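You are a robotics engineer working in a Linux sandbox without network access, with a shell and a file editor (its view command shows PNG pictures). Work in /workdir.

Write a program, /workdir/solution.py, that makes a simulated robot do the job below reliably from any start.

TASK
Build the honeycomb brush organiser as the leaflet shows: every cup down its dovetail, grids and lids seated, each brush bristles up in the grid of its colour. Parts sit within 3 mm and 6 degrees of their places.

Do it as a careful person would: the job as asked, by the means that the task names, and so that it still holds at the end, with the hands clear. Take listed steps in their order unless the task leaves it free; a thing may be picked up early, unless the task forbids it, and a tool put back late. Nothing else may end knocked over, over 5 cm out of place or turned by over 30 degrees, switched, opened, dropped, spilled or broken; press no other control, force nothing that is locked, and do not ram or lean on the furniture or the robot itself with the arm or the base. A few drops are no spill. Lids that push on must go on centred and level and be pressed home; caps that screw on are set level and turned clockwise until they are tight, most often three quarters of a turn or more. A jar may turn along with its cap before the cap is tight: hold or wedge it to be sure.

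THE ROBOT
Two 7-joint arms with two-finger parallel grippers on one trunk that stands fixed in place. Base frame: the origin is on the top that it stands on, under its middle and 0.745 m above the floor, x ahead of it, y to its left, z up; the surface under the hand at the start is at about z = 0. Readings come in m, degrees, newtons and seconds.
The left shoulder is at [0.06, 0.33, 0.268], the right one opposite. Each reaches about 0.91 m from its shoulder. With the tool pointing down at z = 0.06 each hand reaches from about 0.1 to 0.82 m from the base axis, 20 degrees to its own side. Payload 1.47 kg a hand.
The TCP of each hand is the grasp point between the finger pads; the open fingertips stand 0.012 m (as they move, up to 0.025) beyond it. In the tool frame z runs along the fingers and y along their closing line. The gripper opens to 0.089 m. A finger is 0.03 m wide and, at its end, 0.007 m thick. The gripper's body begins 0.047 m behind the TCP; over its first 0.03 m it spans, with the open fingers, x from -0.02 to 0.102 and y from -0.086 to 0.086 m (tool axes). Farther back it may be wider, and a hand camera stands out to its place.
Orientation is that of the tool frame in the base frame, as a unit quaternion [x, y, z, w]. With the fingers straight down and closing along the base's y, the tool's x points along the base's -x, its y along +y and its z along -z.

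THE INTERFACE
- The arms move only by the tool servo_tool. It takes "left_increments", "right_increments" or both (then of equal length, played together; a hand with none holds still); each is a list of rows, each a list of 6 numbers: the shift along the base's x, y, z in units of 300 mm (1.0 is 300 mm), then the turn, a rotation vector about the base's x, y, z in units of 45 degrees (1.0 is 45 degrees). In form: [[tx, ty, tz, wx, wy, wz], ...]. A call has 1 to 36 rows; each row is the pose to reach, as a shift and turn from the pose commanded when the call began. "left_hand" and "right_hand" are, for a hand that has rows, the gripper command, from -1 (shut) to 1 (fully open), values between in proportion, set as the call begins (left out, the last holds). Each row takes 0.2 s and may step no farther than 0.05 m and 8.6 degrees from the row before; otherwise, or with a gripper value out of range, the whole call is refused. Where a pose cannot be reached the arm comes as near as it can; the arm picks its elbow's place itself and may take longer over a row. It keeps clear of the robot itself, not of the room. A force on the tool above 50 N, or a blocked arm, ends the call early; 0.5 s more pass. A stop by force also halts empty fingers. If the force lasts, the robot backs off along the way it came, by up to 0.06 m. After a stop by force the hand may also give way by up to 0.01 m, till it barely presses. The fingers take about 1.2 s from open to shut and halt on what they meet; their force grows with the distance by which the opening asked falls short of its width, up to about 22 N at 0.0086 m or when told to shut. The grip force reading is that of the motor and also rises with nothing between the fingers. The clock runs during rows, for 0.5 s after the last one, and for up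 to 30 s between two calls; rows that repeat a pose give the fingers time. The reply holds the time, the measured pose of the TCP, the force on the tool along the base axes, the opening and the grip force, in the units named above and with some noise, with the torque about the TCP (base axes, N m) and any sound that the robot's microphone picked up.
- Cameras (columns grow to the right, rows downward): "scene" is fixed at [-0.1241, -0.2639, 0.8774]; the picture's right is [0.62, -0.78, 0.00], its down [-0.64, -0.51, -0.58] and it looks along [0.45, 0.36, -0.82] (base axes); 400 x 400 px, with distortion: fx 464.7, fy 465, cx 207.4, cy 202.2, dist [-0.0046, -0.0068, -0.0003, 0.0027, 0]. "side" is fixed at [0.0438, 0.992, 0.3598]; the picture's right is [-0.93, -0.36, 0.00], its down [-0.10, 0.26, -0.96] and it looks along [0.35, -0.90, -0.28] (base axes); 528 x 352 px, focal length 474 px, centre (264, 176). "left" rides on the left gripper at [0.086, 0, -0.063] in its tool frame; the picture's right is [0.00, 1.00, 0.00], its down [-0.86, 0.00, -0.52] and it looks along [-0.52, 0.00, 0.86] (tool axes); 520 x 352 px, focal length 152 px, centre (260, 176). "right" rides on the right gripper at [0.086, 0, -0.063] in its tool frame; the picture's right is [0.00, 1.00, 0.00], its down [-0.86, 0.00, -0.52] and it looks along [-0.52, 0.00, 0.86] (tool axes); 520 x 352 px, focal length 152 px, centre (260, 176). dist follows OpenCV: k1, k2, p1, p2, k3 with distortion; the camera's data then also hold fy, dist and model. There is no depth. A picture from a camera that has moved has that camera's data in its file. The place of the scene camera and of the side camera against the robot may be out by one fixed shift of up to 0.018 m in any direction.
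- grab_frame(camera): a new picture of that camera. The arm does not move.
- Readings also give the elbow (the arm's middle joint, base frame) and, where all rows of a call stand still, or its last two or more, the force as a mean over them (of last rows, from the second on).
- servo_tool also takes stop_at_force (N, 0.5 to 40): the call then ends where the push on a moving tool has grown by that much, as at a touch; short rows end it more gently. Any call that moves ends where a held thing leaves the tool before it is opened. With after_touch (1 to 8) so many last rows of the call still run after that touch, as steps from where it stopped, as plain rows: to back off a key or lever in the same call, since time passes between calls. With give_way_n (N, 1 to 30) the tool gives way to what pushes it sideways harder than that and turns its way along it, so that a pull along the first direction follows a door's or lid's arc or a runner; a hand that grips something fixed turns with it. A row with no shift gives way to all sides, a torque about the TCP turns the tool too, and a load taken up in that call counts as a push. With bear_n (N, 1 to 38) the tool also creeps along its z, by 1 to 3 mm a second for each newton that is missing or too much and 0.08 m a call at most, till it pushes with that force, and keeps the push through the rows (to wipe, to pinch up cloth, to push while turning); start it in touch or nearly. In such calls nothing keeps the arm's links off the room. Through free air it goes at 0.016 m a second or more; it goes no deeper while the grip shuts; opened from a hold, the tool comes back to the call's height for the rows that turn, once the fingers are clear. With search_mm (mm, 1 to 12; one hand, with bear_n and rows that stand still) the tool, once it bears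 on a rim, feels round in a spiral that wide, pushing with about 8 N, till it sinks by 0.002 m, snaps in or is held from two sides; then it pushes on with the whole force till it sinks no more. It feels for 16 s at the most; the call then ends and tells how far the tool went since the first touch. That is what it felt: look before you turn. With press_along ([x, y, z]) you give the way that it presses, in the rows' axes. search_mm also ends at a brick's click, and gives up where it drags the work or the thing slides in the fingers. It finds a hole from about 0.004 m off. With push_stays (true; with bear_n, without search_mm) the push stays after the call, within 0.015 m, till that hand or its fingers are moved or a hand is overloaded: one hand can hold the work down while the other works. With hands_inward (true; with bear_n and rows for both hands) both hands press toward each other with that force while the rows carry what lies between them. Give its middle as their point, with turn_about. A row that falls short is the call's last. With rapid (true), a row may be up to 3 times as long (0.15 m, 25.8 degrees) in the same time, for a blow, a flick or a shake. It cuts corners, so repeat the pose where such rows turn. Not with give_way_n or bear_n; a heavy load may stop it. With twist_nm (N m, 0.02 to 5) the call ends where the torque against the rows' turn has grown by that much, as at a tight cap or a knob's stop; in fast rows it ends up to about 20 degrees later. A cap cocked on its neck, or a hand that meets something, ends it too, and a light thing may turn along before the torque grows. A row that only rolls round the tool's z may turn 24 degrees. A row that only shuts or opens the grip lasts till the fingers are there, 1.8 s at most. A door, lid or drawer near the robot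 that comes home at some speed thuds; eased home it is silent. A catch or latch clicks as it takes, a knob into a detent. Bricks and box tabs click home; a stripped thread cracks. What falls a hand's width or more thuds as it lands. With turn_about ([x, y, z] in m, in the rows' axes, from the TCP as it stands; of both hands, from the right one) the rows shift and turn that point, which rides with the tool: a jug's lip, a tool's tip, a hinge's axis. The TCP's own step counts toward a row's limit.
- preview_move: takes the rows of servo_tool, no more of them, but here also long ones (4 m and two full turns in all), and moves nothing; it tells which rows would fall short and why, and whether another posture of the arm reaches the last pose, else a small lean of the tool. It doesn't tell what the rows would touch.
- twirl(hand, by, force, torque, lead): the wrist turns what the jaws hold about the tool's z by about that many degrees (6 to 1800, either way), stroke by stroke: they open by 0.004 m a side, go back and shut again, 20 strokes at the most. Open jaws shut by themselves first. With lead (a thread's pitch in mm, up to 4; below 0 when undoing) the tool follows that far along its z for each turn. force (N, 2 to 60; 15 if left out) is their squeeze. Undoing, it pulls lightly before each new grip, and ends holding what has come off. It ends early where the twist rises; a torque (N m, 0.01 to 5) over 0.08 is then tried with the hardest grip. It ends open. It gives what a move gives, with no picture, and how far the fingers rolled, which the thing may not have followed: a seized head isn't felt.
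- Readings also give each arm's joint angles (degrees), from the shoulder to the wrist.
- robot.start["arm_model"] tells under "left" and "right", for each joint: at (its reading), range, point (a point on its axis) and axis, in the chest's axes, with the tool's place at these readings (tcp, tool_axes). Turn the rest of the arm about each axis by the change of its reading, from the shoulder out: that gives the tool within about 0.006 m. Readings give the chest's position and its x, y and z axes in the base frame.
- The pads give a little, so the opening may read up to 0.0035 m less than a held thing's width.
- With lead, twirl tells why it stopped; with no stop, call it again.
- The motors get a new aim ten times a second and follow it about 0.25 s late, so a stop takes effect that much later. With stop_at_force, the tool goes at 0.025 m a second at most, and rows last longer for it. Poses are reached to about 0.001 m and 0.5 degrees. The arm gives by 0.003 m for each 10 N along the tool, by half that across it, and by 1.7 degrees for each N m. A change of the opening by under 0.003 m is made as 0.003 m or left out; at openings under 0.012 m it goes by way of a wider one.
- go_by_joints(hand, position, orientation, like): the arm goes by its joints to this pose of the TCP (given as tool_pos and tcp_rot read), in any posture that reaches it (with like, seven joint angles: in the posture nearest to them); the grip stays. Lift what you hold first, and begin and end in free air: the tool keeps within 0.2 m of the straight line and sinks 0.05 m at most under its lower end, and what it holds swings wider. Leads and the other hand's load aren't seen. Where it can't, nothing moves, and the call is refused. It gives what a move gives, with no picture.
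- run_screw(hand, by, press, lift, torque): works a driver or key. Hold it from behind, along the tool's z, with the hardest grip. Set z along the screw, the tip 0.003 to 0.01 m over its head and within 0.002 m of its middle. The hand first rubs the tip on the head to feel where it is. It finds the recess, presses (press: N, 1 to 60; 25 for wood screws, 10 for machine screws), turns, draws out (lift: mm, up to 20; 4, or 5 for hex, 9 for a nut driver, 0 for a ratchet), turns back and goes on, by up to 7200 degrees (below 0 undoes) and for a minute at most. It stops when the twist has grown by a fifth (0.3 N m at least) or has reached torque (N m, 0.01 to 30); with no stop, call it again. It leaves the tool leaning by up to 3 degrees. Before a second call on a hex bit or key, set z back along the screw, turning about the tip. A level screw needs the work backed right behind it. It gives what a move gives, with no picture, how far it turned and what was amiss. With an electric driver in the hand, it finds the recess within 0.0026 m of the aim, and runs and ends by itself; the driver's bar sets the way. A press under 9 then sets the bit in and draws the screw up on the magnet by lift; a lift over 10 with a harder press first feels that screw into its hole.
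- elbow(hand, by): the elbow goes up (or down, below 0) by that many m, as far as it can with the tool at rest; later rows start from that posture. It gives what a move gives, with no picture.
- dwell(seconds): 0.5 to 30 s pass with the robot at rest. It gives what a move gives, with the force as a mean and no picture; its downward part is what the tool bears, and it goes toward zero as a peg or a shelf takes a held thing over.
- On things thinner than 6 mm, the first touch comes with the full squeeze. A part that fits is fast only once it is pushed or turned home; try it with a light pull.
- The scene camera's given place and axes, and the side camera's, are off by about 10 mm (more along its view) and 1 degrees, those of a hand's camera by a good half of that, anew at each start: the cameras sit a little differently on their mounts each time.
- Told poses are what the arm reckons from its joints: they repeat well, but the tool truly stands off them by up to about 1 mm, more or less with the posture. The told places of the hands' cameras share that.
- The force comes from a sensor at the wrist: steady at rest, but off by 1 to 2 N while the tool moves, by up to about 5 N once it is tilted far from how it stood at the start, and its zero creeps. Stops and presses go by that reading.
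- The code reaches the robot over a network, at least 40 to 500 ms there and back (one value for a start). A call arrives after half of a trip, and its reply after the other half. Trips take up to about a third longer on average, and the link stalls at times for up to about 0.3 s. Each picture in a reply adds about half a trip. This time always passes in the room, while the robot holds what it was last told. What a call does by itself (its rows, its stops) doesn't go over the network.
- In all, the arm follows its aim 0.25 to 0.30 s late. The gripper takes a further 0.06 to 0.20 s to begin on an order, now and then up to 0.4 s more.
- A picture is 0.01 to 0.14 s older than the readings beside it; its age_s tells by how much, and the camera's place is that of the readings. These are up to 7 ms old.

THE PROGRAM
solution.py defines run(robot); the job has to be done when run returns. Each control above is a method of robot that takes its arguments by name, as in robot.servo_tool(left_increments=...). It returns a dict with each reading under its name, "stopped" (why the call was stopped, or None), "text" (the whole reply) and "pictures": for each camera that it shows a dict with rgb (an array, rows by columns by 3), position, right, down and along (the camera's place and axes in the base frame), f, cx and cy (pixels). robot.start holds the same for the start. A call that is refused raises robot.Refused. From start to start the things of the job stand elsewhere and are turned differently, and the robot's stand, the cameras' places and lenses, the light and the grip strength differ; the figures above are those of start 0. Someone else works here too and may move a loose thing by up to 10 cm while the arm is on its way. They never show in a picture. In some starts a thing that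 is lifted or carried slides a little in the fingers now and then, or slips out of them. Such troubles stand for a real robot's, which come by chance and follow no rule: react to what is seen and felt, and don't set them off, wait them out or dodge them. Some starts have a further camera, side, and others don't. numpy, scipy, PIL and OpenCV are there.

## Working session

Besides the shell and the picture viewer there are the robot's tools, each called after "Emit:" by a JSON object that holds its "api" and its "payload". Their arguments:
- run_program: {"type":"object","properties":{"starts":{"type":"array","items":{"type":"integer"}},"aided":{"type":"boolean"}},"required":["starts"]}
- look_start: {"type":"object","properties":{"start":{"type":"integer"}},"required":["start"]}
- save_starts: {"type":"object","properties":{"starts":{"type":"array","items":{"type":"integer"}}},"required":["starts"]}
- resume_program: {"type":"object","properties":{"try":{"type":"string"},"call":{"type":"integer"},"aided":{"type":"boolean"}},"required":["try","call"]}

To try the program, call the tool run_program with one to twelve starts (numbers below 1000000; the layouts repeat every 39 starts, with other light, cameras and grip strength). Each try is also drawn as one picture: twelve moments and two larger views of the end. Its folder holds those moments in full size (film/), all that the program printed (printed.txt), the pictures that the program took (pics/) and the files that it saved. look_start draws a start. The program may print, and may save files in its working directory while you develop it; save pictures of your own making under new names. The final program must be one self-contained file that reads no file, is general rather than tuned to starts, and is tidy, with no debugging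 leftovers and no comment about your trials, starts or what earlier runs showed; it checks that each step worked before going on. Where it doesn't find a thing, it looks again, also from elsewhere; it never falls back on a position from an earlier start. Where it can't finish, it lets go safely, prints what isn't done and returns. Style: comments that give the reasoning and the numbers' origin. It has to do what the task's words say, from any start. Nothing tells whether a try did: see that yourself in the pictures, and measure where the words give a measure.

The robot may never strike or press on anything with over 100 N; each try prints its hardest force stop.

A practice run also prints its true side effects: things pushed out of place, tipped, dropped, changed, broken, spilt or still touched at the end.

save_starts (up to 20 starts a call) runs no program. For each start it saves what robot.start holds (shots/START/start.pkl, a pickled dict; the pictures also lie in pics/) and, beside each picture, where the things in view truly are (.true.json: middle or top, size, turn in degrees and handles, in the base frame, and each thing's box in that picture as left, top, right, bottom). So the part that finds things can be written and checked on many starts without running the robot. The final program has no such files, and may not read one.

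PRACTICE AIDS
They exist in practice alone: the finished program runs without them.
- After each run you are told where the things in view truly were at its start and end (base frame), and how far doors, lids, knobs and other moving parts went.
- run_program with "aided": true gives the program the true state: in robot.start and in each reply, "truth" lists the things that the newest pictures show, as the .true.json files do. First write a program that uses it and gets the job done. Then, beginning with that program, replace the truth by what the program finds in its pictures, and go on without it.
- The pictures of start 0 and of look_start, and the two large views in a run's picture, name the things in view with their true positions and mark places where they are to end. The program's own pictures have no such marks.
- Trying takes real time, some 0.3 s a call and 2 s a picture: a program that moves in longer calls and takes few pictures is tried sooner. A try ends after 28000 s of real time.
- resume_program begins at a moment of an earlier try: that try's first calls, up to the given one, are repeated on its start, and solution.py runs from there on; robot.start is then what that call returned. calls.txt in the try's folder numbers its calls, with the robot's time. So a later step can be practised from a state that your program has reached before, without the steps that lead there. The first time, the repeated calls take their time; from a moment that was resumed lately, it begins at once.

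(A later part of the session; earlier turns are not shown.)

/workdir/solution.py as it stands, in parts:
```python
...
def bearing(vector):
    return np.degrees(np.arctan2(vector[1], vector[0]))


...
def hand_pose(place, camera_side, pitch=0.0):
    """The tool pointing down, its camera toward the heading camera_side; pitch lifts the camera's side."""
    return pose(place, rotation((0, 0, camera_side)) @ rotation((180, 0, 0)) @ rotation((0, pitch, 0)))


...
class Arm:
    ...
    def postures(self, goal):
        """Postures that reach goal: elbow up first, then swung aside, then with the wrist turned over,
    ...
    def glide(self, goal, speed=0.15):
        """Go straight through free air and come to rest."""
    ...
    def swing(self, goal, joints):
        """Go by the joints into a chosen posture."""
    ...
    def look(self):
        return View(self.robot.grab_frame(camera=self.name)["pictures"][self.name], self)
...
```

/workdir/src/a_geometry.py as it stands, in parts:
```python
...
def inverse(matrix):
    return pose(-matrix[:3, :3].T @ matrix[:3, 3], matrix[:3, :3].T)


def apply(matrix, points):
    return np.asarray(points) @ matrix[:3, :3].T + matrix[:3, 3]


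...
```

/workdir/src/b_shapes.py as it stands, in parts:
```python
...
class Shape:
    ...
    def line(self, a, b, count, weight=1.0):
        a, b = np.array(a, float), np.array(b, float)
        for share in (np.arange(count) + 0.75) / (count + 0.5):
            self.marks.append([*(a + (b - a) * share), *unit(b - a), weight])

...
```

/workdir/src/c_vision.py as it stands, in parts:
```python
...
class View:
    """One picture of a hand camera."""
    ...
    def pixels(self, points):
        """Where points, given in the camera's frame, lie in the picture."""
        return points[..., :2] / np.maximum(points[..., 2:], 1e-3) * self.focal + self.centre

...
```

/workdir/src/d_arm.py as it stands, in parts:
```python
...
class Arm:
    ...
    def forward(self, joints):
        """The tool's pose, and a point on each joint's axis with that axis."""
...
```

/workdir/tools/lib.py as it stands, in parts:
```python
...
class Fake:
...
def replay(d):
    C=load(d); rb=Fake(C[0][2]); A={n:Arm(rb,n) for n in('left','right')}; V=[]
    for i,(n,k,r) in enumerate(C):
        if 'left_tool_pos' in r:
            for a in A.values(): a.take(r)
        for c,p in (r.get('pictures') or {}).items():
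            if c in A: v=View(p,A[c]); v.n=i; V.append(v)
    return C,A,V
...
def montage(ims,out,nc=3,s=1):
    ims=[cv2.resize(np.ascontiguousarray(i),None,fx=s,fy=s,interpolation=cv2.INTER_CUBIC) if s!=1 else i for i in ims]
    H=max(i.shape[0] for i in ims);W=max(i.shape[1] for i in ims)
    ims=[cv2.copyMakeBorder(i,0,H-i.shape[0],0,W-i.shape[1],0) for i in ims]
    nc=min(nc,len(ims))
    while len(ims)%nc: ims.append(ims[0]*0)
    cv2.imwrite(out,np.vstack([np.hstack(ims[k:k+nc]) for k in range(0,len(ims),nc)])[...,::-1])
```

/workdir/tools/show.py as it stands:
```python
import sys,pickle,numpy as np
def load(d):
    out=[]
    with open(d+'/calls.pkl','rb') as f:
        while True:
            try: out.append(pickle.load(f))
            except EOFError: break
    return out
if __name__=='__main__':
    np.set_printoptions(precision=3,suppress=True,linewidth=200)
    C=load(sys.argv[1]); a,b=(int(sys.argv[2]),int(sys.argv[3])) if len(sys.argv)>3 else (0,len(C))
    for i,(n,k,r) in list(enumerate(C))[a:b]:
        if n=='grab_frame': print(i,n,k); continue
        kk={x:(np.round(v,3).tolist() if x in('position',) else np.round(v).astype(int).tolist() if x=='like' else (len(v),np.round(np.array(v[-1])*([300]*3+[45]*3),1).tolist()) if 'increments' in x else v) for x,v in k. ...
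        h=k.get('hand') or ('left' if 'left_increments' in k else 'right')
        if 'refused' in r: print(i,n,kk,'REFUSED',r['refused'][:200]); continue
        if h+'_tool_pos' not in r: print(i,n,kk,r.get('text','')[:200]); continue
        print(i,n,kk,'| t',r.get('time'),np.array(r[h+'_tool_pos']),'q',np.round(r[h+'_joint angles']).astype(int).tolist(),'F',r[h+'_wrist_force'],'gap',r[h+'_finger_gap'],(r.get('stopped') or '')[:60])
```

View /workdir/v/a.png

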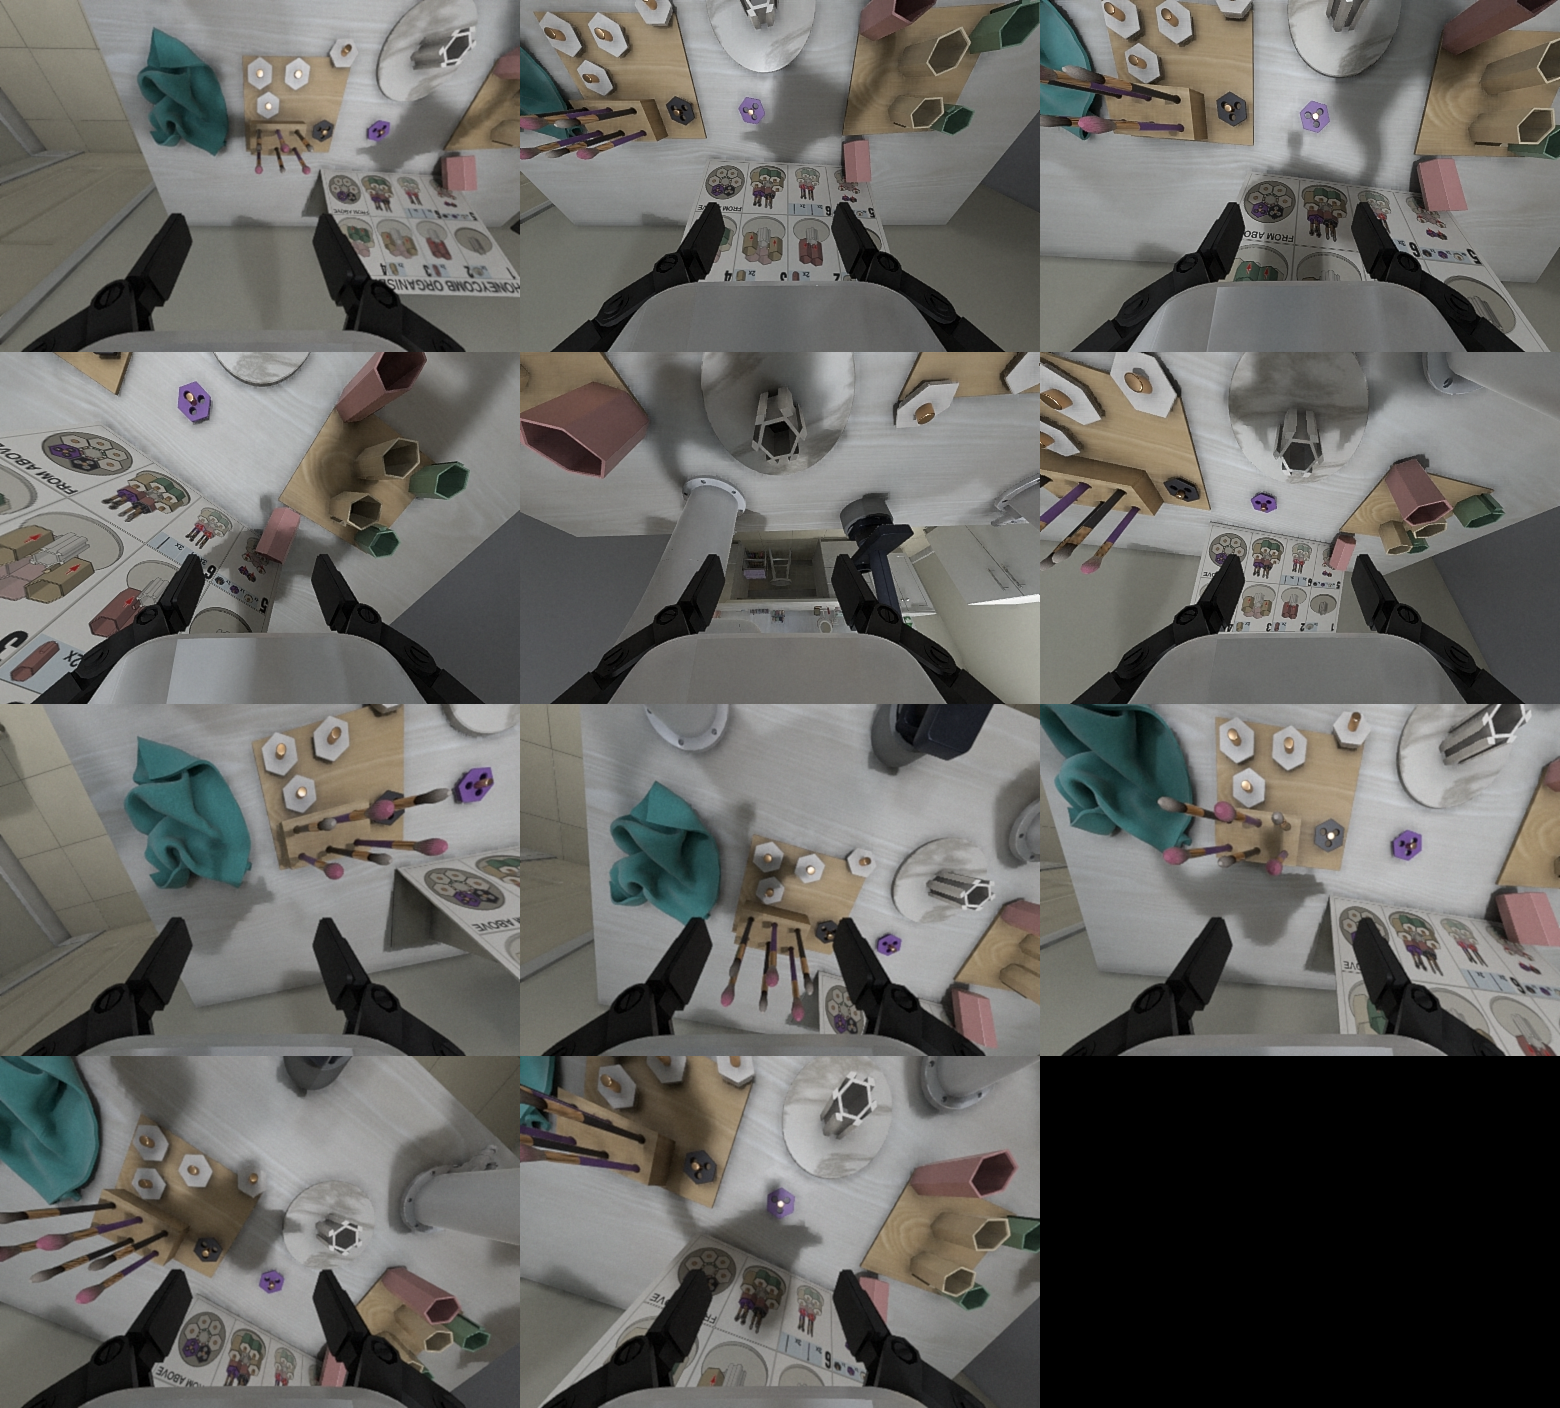

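```bash
cd /workdir && ls runs/006_start9/film shots/9/pics; cat > /tmp/t.py <<'EOF'
from lib import *
import glob
fs=sorted(glob.glob('runs/006_start9/film/*'))
ims=[cv2.imread(f)[...,::-1] for f in fs[-4:]]
C,A,V=replay('runs/006_start9')
print(C[0][2]['pictures'].keys())
for c in ('scene','side'):
    if c in C[0][2]['pictures']: ims.append(C[0][2]['pictures'][c]['rgb']); print({k:v for k,v in C[0][2]['pictures'][c].items() if k!='rgb'})
montage(ims,'v/a.png',3,1.3)
EOF
./py /tmp/t.py; ls shots/*/pics/*side.png | wc -l
```

```text
runs/006_start9/film:
00_0s.png
01_6s.png
02_13s.png
03_13s.png
04_25s.png
05_30s.png
06_36s.png
07_41s.png
08_46s.png
09_46s.png
10_51s.png
11_51s.png

shots/9/pics:
000_left.json
000_left.png
000_left.true.json
000_right.json
000_right.png
000_right.true.json
000_scene.json
000_scene.png
000_scene.true.json
000_side.json
000_side.png
000_side.true.json
dict_keys(['scene', 'right', 'left', 'side'])
{'position': array([-0.315, -0.471,  0.997]), 'right': array([ 0.711, -0.703,  0.   ]), 'down': array([-0.513, -0.519, -0.684]), 'along': array([ 0.48 ,  0.486, -0.73 ]), 'f': 545.4, 'cx': 207.4, 'cy': 202.2, 'fy': 545.8, 'dist': array([-0.005, -0.007, -0.   ,  0.003,  0.   ]), 'model': 'radial', 'age_s': 0.063}
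{'position': array([0.126, 1.023, 0.433]), 'right': array([-0.962, -0.272,  0.   ]), 'down': array([-0.104,  0.368, -0.924]), 'along': array([ 0.251, -0.889, -0.383]), 'f': 411.7, 'cx': 264.0, 'cy': 176.0, 'age_s': 0.114}
39
```

View /workdir/v/a.png

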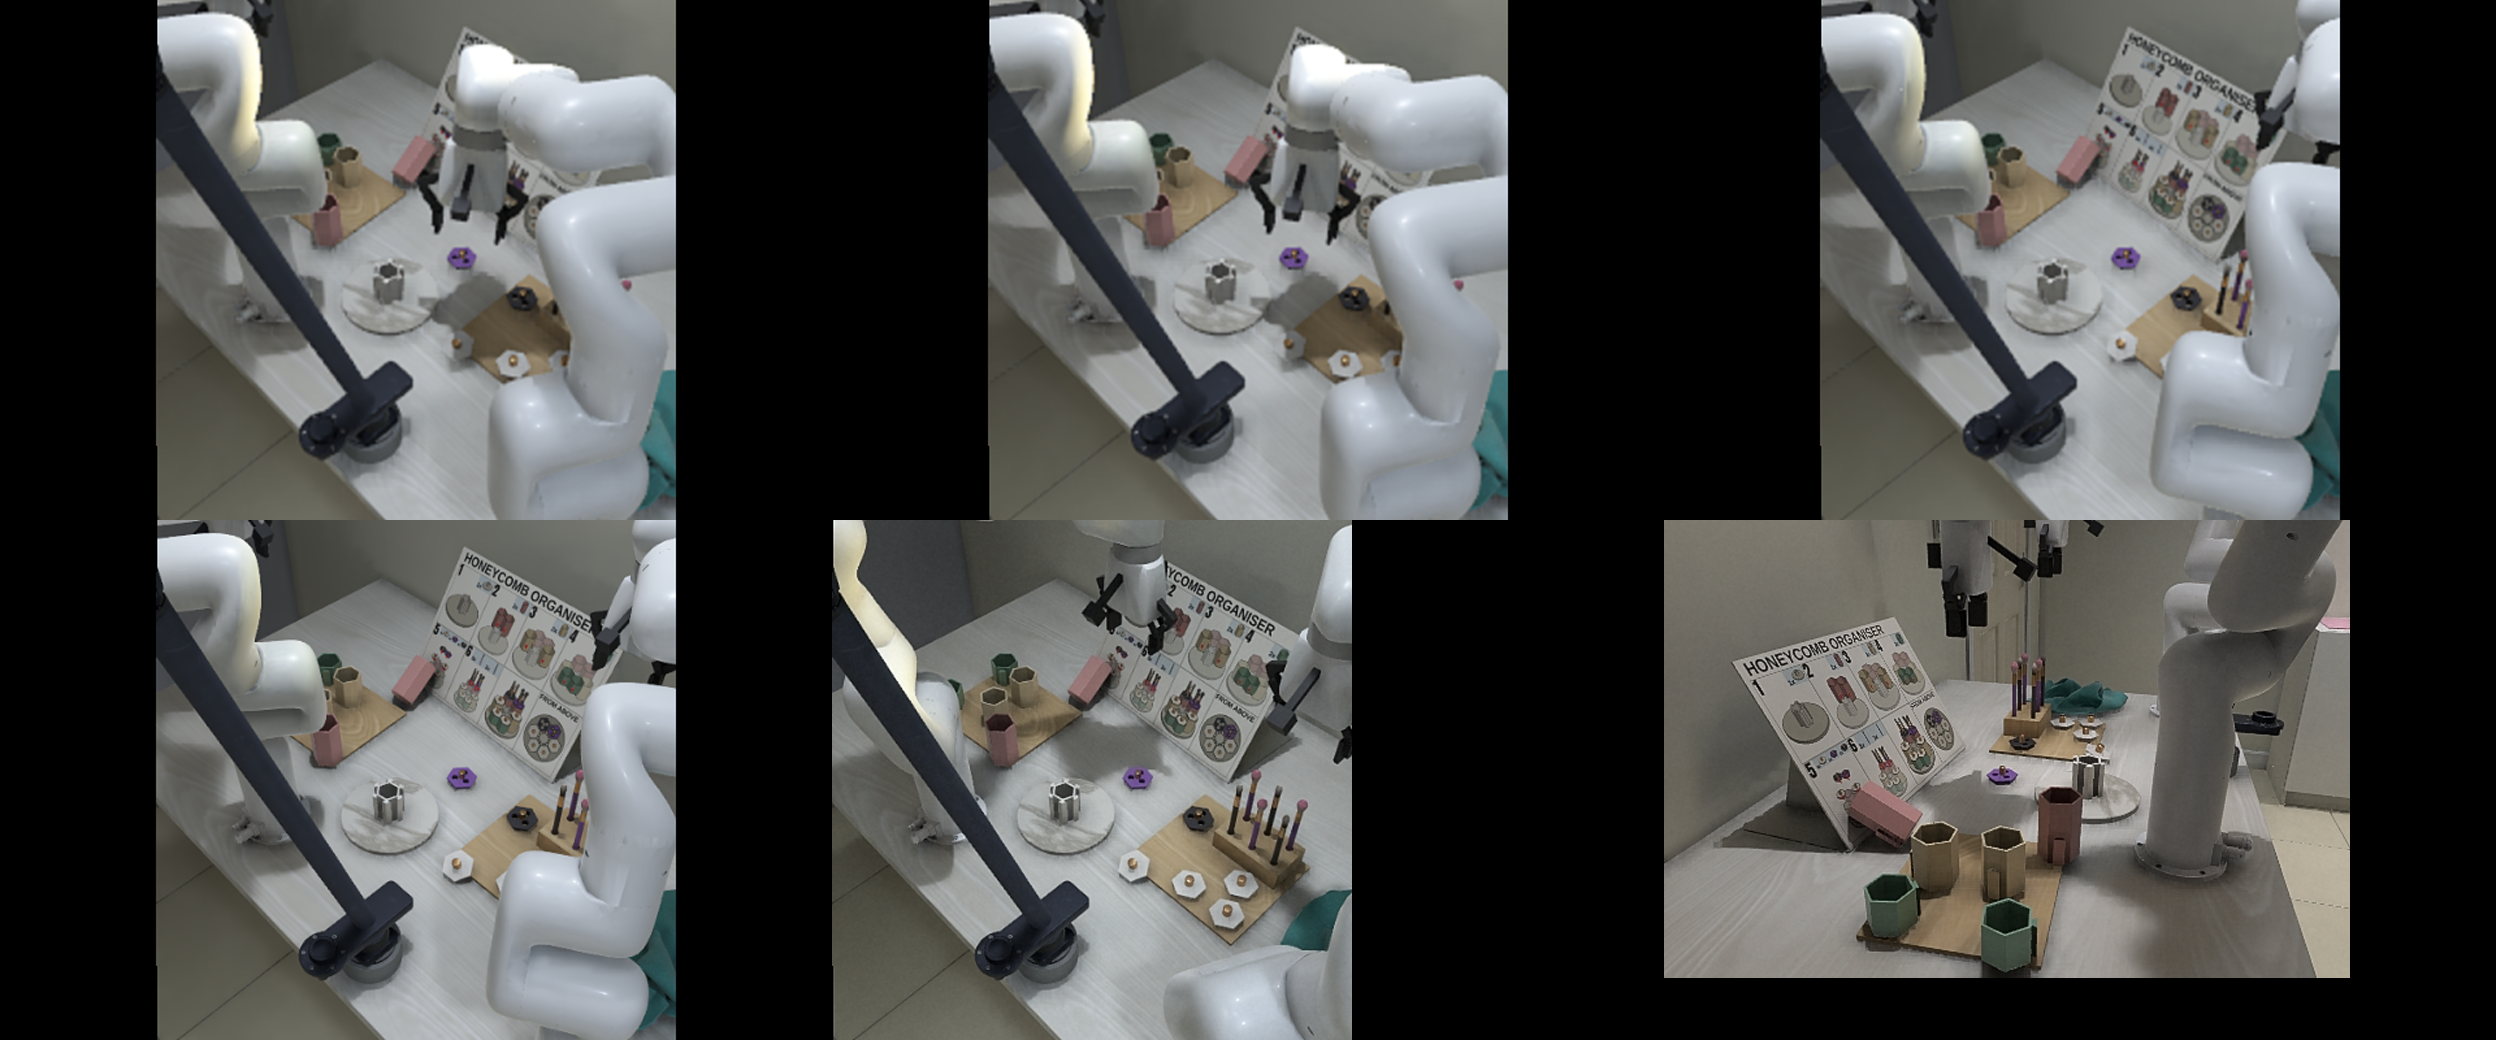

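```bash
cd /workdir && cat > /tmp/t.py <<'EOF'
from lib import *
C,A,V=replay('runs/006_start9')
R=A['right']
print(R.forward(np.zeros(7))[1],R.forward(np.zeros(7))[2],R.forward(np.zeros(7))[0])
q0=np.array([53,43,-2,55,8,95,-152.]);q1=np.array([-42,-44,0,137,0,87,-145.])
for s in np.arange(0,.4,.05): T,p,a=R.forward(q0+(q1-q0)*s); print(round(s,2),T[:3,3],p[5],p[6],T[:3,3]-.3*T[:3,2])
def ortho(v,z=0,lo=(0,-.6),hi=(.85,.9),s=.004):
    xs=np.arange(hi[0],lo[0],-s);ys=np.arange(hi[1],lo[1],-s)
    P=np.dstack([*np.meshgrid(xs,ys,indexing='ij'),np.full((len(xs),len(ys)),z)])
    l=apply(inverse(v.camera),P); px=v.pixels(l).astype(np.float32); px[l[...,2]<.01]=-5
    im=cv2.remap(v.rgb,px,None,cv2.INTER_LINEAR)
    for x in (.5,.6,.7): cv2.line(im,(0,int((hi[0]-x)/s)),(999,int((hi[0]-x)/s)),(255,0,0),1)
    return im
ims=[]
for k in range(39):
    st=pickle.load(open(f'shots/{k}/start.pkl','rb')); a=Arm(Fake(st),'right'); v=View(st['pictures']['right'],a)
    im=ortho(v,lo=(.3,-.5),hi=(.85,.6)); cv2.putText(im,str(k),(2,12),0,.5,(255,255,0)); ims.append(im)
montage(ims,'v/a.png',7)
EOF
./py /tmp/t.py
```

```text
[[ 0.06  -0.33   0.268]
 [ 0.06  -0.33   0.268]
 [ 0.06  -0.33   0.561]
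 [ 0.112 -0.33   0.561]
 [ 0.035 -0.33   0.903]
 [ 0.035 -0.33   0.903]
 [-0.041 -0.33   1.   ]] [[ 0.  0.  1.]
 [-0.  1.  0.]
 [-0. -0.  1.]
 [-0.  1. -0.]
 [-0.  0.  1.]
 [-0.  1. -0.]
 [-0.  0.  1.]] [[-1.     0.    -0.    -0.041]
 [-0.    -1.     0.    -0.33 ]
 [-0.     0.     1.     1.15 ]
 [ 0.     0.     0.     1.   ]]
0.0 [0.411 0.167 0.22 ] [0.422 0.134 0.476] [0.445 0.182 0.365] [0.48  0.198 0.51 ]
0.05 [0.444 0.127 0.239] [0.45  0.091 0.495] [0.478 0.138 0.384] [0.512 0.15  0.53 ]
0.1 [0.472 0.084 0.257] [0.472 0.047 0.513] [0.505 0.092 0.403] [0.539 0.1   0.549]
0.15 [0.495 0.038 0.274] [0.488 0.001 0.529] [0.527 0.043 0.42 ] [0.559 0.048 0.567]
0.2 [ 0.511 -0.008  0.289] [ 0.499 -0.045  0.545] [ 0.542 -0.006  0.436] [ 0.573 -0.004  0.583]
0.25 [ 0.523 -0.055  0.304] [ 0.505 -0.092  0.559] [ 0.552 -0.056  0.451] [ 0.581 -0.057  0.598]
0.3 [ 0.529 -0.102  0.317] [ 0.505 -0.137  0.571] [ 0.556 -0.106  0.464] [ 0.583 -0.109  0.612]
0.35 [ 0.53  -0.149  0.328] [ 0.499 -0.181  0.582] [ 0.554 -0.154  0.476] [ 0.579 -0.159  0.624]
```

View /workdir/v/a.png

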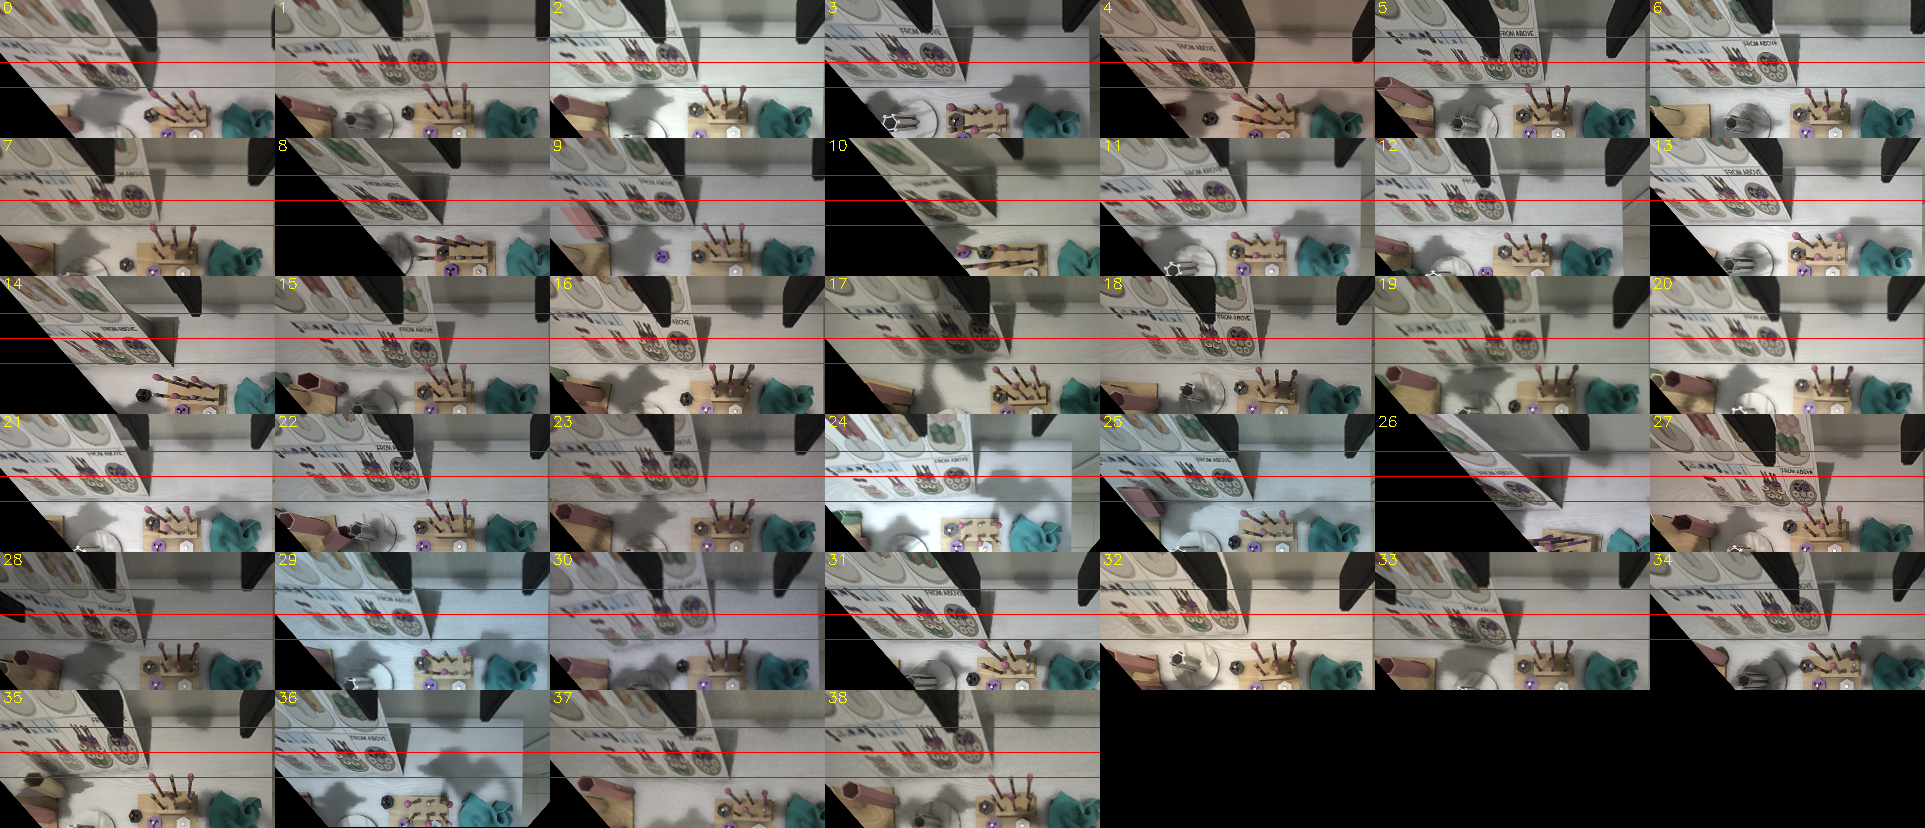

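```bash
cd /workdir && cat > tools/x_room.py <<'EOF'
def run(robot):
    L,R=Arm(robot,'left'),Arm(robot,'right')
    def go(a,T):
        q=list(a.postures(T))
        if not q: print('none'); return False
        try: a.swing(T,q[0]); return True
        except Setback as e: print(e); return False
    p=(.25,.62,.30); go(L,hand_pose(p,bearing(L.shoulder-np.array(p))+35))
    p=(.30,-.45,.30); go(R,hand_pose(p,bearing(R.shoulder-np.array(p))-35))
    for p,side,pitch in (((.42,-.45,.33),200,-70),((.42,-.3,.30),200,-70),((.42,-.45,.25),220,-70)):
        R.glide(hand_pose(p,side,pitch)); R.look()
    for p,side,pitch in (((.30,-.45,.30),200,0),((.3,-.3,.3),300,-30),((.25,-.15,.35),320,-50),((.28,-.05,.35),350,-50)):
        if go(R,hand_pose(p,side,pitch)): R.look()
EOF
cat src/*.py tools/x_room.py tools/rec.py > solution.py; cat > /tmp/t.py <<'EOF'
from lib import *
P=[]
for k in range(39):
    st=pickle.load(open(f'shots/{k}/start.pkl','rb')); P.append(st['left_tool_pos']+st['right_tool_pos'])
P=np.array(P); print(P.min(0),P.max(0)); print(P[np.argsort(-P[:,0]-P[:,2])[:5]]); print(P[np.argsort(-P[:,3]-P[:,5])[:5]])
EOF
./py /tmp/t.py
```

```text
[ 0.318 -0.007  0.259  0.34  -0.469  0.257] [ 0.513  0.337  0.367  0.505 -0.007  0.367]
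[[ 0.513 -0.007  0.3    0.34  -0.314  0.352]
 [ 0.469  0.238  0.271  0.424 -0.186  0.311]
 [ 0.378  0.103  0.356  0.341 -0.192  0.346]
 [ 0.42   0.193  0.312  0.377 -0.104  0.321]
 [ 0.435  0.158  0.296  0.377 -0.105  0.323]]
[[ 0.36   0.291  0.367  0.505 -0.007  0.312]
 [ 0.455  0.083  0.26   0.48  -0.448  0.313]
 [ 0.398  0.325  0.268  0.502 -0.009  0.277]
 [ 0.383  0.083  0.306  0.456 -0.383  0.293]
 [ 0.462  0.023  0.266  0.47  -0.469  0.275]]
```

Emit:
{"api": "run_program", "payload": {"starts": [9], "aided": true}}

```text
start 9: the program crashed; ended at 11 s after 5 calls; force stops 0; side effects: none; picture: runs/007_start9/film.png
truly, at the start (base frame, m): honeycomb stand middle [0.211, 0.188, 0.036], turned -170.0 degrees; tall hexagon cup middle [0.223, 0.385, 0.054], turned -79.0 degrees; black brush grid middle [0.37, 0.008, 0.022], turned -27.0 degrees; black eye brush middle [0.365, -0.066, 0.088], turned -90.0 degrees; black eye brush middle [0.408, -0.111, 0.088], turned -90.0 degrees; black eye brush middle [0.365, -0.156, 0.088], turned -90.0 degrees; tall hexagon cup middle [0.476, 0.406, 0.043], turned -101.0 degrees; purple brush grid middle [0.37, 0.158, 0.014], turned 110.0 degrees; purple cheek brush middle [0.408, -0.066, 0.088], turned -90.0 degrees; purple cheek brush middle [0.365, -0.111, 0.088], turned -90.0 degrees; purple cheek brush middle [0.408, -0.156, 0.088], turned -90.0 degrees; medium hexagon cup middle [0.278, 0.475, 0.043], turned -96.0 degrees; hexagon lid middle [0.211, 0.016, 0.02], turned 119.0 degrees; medium hexagon cup middle [0.366, 0.484, 0.043], turned -177.0 degrees; hexagon lid middle [0.25, -0.075, 0.022], turned -90.0 degrees; low hexagon cup middle [0.238, 0.583, 0.032], turned 12.0 degrees
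truly, at the end (base frame, m): honeycomb stand middle [0.211, 0.188, 0.036], turned -170.0 degrees; tall hexagon cup middle [0.223, 0.385, 0.054], turned -79.0 degrees; black brush grid middle [0.37, 0.008, 0.022], turned -27.0 degrees; black eye brush middle [0.365, -0.066, 0.088], turned -90.0 degrees; black eye brush middle [0.408, -0.111, 0.088], turned -90.0 degrees; black eye brush middle [0.365, -0.156, 0.088], turned -90.0 degrees; tall hexagon cup middle [0.476, 0.406, 0.043], turned -101.0 degrees; purple brush grid middle [0.37, 0.158, 0.014], turned 110.0 degrees; purple cheek brush middle [0.408, -0.066, 0.088], turned -90.0 degrees; purple cheek brush middle [0.365, -0.111, 0.088], turned -90.0 degrees; purple cheek brush middle [0.408, -0.156, 0.088], turned -90.0 degrees; medium hexagon cup middle [0.278, 0.475, 0.043], turned -96.0 degrees; hexagon lid middle [0.211, 0.016, 0.02], turned 119.0 degrees; medium hexagon cup middle [0.366, 0.484, 0.043], turned -177.0 degrees; hexagon lid middle [0.25, -0.075, 0.022], turned -90.0 degrees; low hexagon cup middle [0.238, 0.583, 0.032], turned 12.0 degrees
calls 5 sim 10.6 real 8 cpu 0
Traceback (most recent call last):
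  File "solution.py", line 778, in run
    try: _run(rec)
         ~~~~^^^^^
  File "solution.py", line 751, in run
    R.glide(hand_pose(p,side,pitch)); R.look()
    ~~~~~~~^^^^^^^^^^^^^^^^^^^^^^^^^
  File "solution.py", line 714, in glide
    raise Setback("the %s hand falls short of its goal" % self.name)
<run_path>.Setback: the right hand falls short of its goal
```

```bash
cd /workdir && ./py tools/show.py runs/007_start9; ./py - <<'EOF'
from lib import *
C=load('runs/007_start9'); print(C[-1][2]['text'][-600:])
EOF
```

```text
0 start {} | t 0.0 [ 0.357 -0.161  0.349] q [64, -30, -25, 122, -12, 86, -138] F [0.0, 0.0, 0.0] gap 0.0888 
1 go_by_joints {'hand': 'left', 'position': [0.25, 0.62, 0.3], 'like': [-57, -26, 0, 130, 0, 76, -145]} | t 2.6 [0.25 0.62 0.3 ] q [-53, -26, -3, 130, -1, 76, -144] F [-0.1, 0.1, 0.1] gap 0.0888 
2 go_by_joints {'hand': 'right', 'position': [0.3, -0.45, 0.3], 'like': [-27, -42, 0, 141, 0, 82, -145]} | t 5.2 [ 0.3   -0.451  0.3  ] q [-24, -42, -2, 141, -2, 82, -143] F [0.1, -0.1, 0.3] gap 0.0888 
3 servo_tool {'right_increments': (16, [120.0, 0.0, 30.0, -26.8, -70.6, 70.5])} | t 8.9 [ 0.413 -0.449  0.328] q [39, -116, -66, 160, -78, 56, -175] F [0.0, 0.2, 0.6] gap 0.0888 
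4 servo_tool {'right_increments': (2, [6.7, -1.1, 1.8, -1.8, -4.6, 4.7])} | t 9.8 [ 0.414 -0.449  0.328] q [40, -116, -66, 160, -78, 56, -175] F [0.2, 0.1, 0.4] gap 0.0888 
5 servo_tool {'right_increments': (2, [6.2, -1.5, 1.6, -1.7, -4.6, 4.3])} | t 10.6 [ 0.415 -0.449  0.33 ] q [40, -116, -66, 160, -78, 56, -175] F [0.0, -0.2, 0.6] gap 0.0888 
3295]
right_tcp_rot: [-0.101, 0.83, 0.094, 0.54]
right_wrist_force: [0.0, -0.2, 0.6]
right_wrist_torque: [0.01, 0.09, 0.03]
right_finger_gap: 0.0888
right_gripper_force: 0.1
right_joint angles: [39.8, -115.6, -65.8, 160.2, -78.1, 55.7, -175.4]
right_elbow: [-0.1191, -0.5421, 0.161]
right hand out of reach, approached as far as the arm can: row 1 (row 1: joint 2, 7 at its end (1 is at the shoulder); short by 0.006 m and 6.0 degrees)
right joints allow a turn about the tool's z of: [360.0, 0.0]
chest position: [-0.0, 0.0001, 0.2678]
chest axes: [[1.0, 0.0, 0.0], [0.0, 1.0, 0.0], [0.0, 0.0, 1.0]]
```

```bash
cd /workdir && ./py - <<'EOF'
import re
s=open('tools/x_room.py').read()
s=s.replace("""    for p,side,pitch in (((.42,-.45,.33),200,-70),((.42,-.3,.30),200,-70),((.42,-.45,.25),220,-70)):
        R.glide(hand_pose(p,side,pitch)); R.look()
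""","""    for p,side,pitch in (((.48,-.55,.33),140,-70),((.52,-.35,.30),160,-70),((.52,-.25,.27),175,-60)):
        if go(R,hand_pose(p,side,pitch)): R.look()
""")
open('tools/x_room.py','w').write(s)
from lib import *
st=pickle.load(open('shots/9/start.pkl','rb')); R=Arm(Fake(st),'right'); print(R.limits)
for p,side,pitch in (((.48,-.55,.33),140,-70),((.52,-.35,.30),160,-70),((.52,-.25,.27),175,-60),((.30,-.45,.30),200,0),((.3,-.3,.3),300,-30),((.25,-.15,.35),320,-50),((.28,-.05,.35),350,-50)):
    q=list(R.postures(hand_pose(p,side,pitch))); print(q[:1], R.forward(q[0])[1][[3,5,6]].ravel() if q else '')
EOF
```

```text
[[-175.  175.]
 [-116.  118.]
 [-175.  175.]
 [  -3.  181.]
 [-175.  175.]
 [ -95.  178.]
 [-175.  175.]]
[array([ -29.878,  -27.117,    0.   ,  144.802, -127.563,   11.961,  -48.32 ])] [-0.015 -0.287  0.553  0.279 -0.456  0.462  0.372 -0.46   0.381]
[array([  -0.262,  -28.15 ,    0.   ,  150.975, -121.18 ,   21.769,  -49.914])] [-0.032 -0.329  0.551  0.298 -0.331  0.43   0.388 -0.302  0.351]
[array([   6.822,  -22.43 ,    0.   ,  147.396, -113.211,   11.123,  -60.415])] [-0.003 -0.337  0.559  0.32  -0.299  0.426  0.391 -0.239  0.345]
[array([-26.586, -42.16 ,   0.   , 140.577,  -0.002,  81.587, 133.417])] [-0.081 -0.259  0.52   0.232 -0.416  0.547  0.3   -0.45   0.45 ]
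[array([-15.042, -31.972,   0.   , 135.238,  20.922,  98.378,  44.044])] [-0.047 -0.301  0.544  0.292 -0.392  0.541  0.337 -0.365  0.43 ]
[array([  7.231, -24.842,   0.   , 129.097,  36.824, 110.238,  49.32 ])] [-0.015 -0.339  0.556  0.333 -0.295  0.547  0.338 -0.224  0.446]
[array([ 29.245,   2.184,   0.   , 101.74 ,  32.301, 114.91 ,  42.618])] [ 0.115 -0.299  0.559  0.422 -0.127  0.551  0.393 -0.07   0.446]
```

```bash
cd /workdir && cat src/*.py tools/x_room.py tools/rec.py > solution.py
```

```text
(no output)
```

Emit:
{"api": "run_program", "payload": {"starts": [9], "aided": true}}

```text
start 9: the program ran to its end; ended at 24 s after 16 calls; force stops 0; side effects: none; picture: runs/008_start9/film.png
truly, at the start (base frame, m): honeycomb stand middle [0.211, 0.188, 0.036], turned -170.0 degrees; tall hexagon cup middle [0.223, 0.385, 0.054], turned -79.0 degrees; black brush grid middle [0.37, 0.008, 0.022], turned -27.0 degrees; black eye brush middle [0.365, -0.066, 0.088], turned -90.0 degrees; black eye brush middle [0.408, -0.111, 0.088], turned -90.0 degrees; black eye brush middle [0.365, -0.156, 0.088], turned -90.0 degrees; tall hexagon cup middle [0.476, 0.406, 0.043], turned -101.0 degrees; purple brush grid middle [0.37, 0.158, 0.014], turned 110.0 degrees; purple cheek brush middle [0.408, -0.066, 0.088], turned -90.0 degrees; purple cheek brush middle [0.365, -0.111, 0.088], turned -90.0 degrees; purple cheek brush middle [0.408, -0.156, 0.088], turned -90.0 degrees; medium hexagon cup middle [0.278, 0.475, 0.043], turned -96.0 degrees; hexagon lid middle [0.211, 0.016, 0.02], turned 119.0 degrees; medium hexagon cup middle [0.366, 0.484, 0.043], turned -177.0 degrees; hexagon lid middle [0.25, -0.075, 0.022], turned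 -90.0 degrees; low hexagon cup middle [0.238, 0.583, 0.032], turned 12.0 degrees
truly, at the end (base frame, m): honeycomb stand middle [0.211, 0.188, 0.036], turned -170.0 degrees; tall hexagon cup middle [0.223, 0.385, 0.054], turned -79.0 degrees; black brush grid middle [0.37, 0.008, 0.022], turned -27.0 degrees; black eye brush middle [0.365, -0.066, 0.088], turned -90.0 degrees; black eye brush middle [0.408, -0.111, 0.088], turned -90.0 degrees; black eye brush middle [0.365, -0.156, 0.088], turned -90.0 degrees; tall hexagon cup middle [0.476, 0.406, 0.043], turned -101.0 degrees; purple brush grid middle [0.37, 0.158, 0.014], turned 110.0 degrees; purple cheek brush middle [0.408, -0.066, 0.088], turned -90.0 degrees; purple cheek brush middle [0.365, -0.111, 0.088], turned -90.0 degrees; purple cheek brush middle [0.408, -0.156, 0.088], turned -90.0 degrees; medium hexagon cup middle [0.278, 0.475, 0.043], turned -96.0 degrees; hexagon lid middle [0.211, 0.016, 0.02], turned 119.0 degrees; medium hexagon cup middle [0.366, 0.484, 0.043], turned -177.0 degrees; hexagon lid middle [0.25, -0.075, 0.022], turned -90.0 degrees; low hexagon cup middle [0.238, 0.583, 0.032], turned 12.0 degrees
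calls 16 sim 23.8 real 21 cpu 0
```

```bash
cd /workdir && ./py tools/show.py runs/008_start9; ./py - <<'EOF'
from lib import *
C,A,V=replay('runs/008_start9')
montage([v.rgb for v in V[2:]],'v/a.png',3,1.2)
EOF
```

```text
0 start {} | t 0.0 [ 0.357 -0.161  0.349] q [64, -30, -25, 122, -12, 86, -138] F [0.0, 0.0, 0.0] gap 0.0888 
1 go_by_joints {'hand': 'left', 'position': [0.25, 0.62, 0.3], 'like': [-57, -26, 0, 130, 0, 76, -145]} | t 2.6 [0.25 0.62 0.3 ] q [-53, -26, -3, 130, -1, 76, -144] F [-0.1, 0.1, 0.1] gap 0.0888 
2 go_by_joints {'hand': 'right', 'position': [0.3, -0.45, 0.3], 'like': [-27, -42, 0, 141, 0, 82, -145]} | t 5.2 [ 0.3   -0.451  0.3  ] q [-24, -42, -2, 141, -2, 82, -143] F [0.1, -0.1, 0.3] gap 0.0888 
3 go_by_joints {'hand': 'right', 'position': [0.48, -0.55, 0.33], 'like': [-30, -27, 0, 145, -128, 12, -48]} | t 8.6 [ 0.48 -0.55  0.33] q [-29, -27, -1, 145, -126, 12, -50] F [-0.1, 0.1, 0.7] gap 0.0888 
4 grab_frame {'camera': 'right'}
5 go_by_joints {'hand': 'right', 'position': [0.52, -0.35, 0.3], 'like': [0, -28, 0, 151, -121, 22, -50]} | t 11.0 [ 0.52  -0.351  0.3  ] q [0, -28, 0, 151, -121, 22, -50] F [0.1, 0.0, 0.5] gap 0.0888 
6 grab_frame {'camera': 'right'}
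7 go_by_joints {'hand': 'right', 'position': [0.52, -0.25, 0.27], 'like': [7, -22, 0, 147, -113, 11, -60]} | t 12.2 [ 0.52  -0.25   0.269] q [7, -22, 0, 148, -113, 12, -60] F [-0.2, -0.2, 0.5] gap 0.0888 
8 grab_frame {'camera': 'right'}
9 go_by_joints {'hand': 'right', 'position': [0.3, -0.45, 0.3], 'like': [-27, -42, 0, 141, 0, 82, 133]} | t 17.9 [ 0.301 -0.45   0.3  ] q [-26, -42, 0, 140, 0, 82, 134] F [0.0, -0.2, 0.2] gap 0.0888 
10 grab_frame {'camera': 'right'}
11 go_by_joints {'hand': 'right', 'position': [0.3, -0.3, 0.3], 'like': [-15, -32, 0, 135, 21, 98, 44]} | t 20.7 [ 0.3   -0.299  0.3  ] q [-15, -32, 0, 135, 21, 98, 44] F [0.2, -0.4, 0.0] gap 0.0888 
12 grab_frame {'camera': 'right'}
13 go_by_joints {'hand': 'right', 'position': [0.25, -0.15, 0.35], 'like': [7, -25, 0, 129, 37, 110, 49]} | t 22.2 [ 0.25  -0.149  0.35 ] q [7, -25, 0, 129, 37, 110, 50] F [-0.2, -0.1, -0.5] gap 0.0888 
14 grab_frame {'camera': 'right'}
15 go_by_joints {'hand': 'right', 'position': [0.28, -0.05, 0.35], 'like': [29, 2, 0, 102, 32, 115, 43]} | t 23.8 [ 0.28 -0.05  0.35] q [27, 2, 3, 102, 32, 115, 43] F [-0.2, -0.5, -0.2] gap 0.0888 
16 grab_frame {'camera': 'right'}
```

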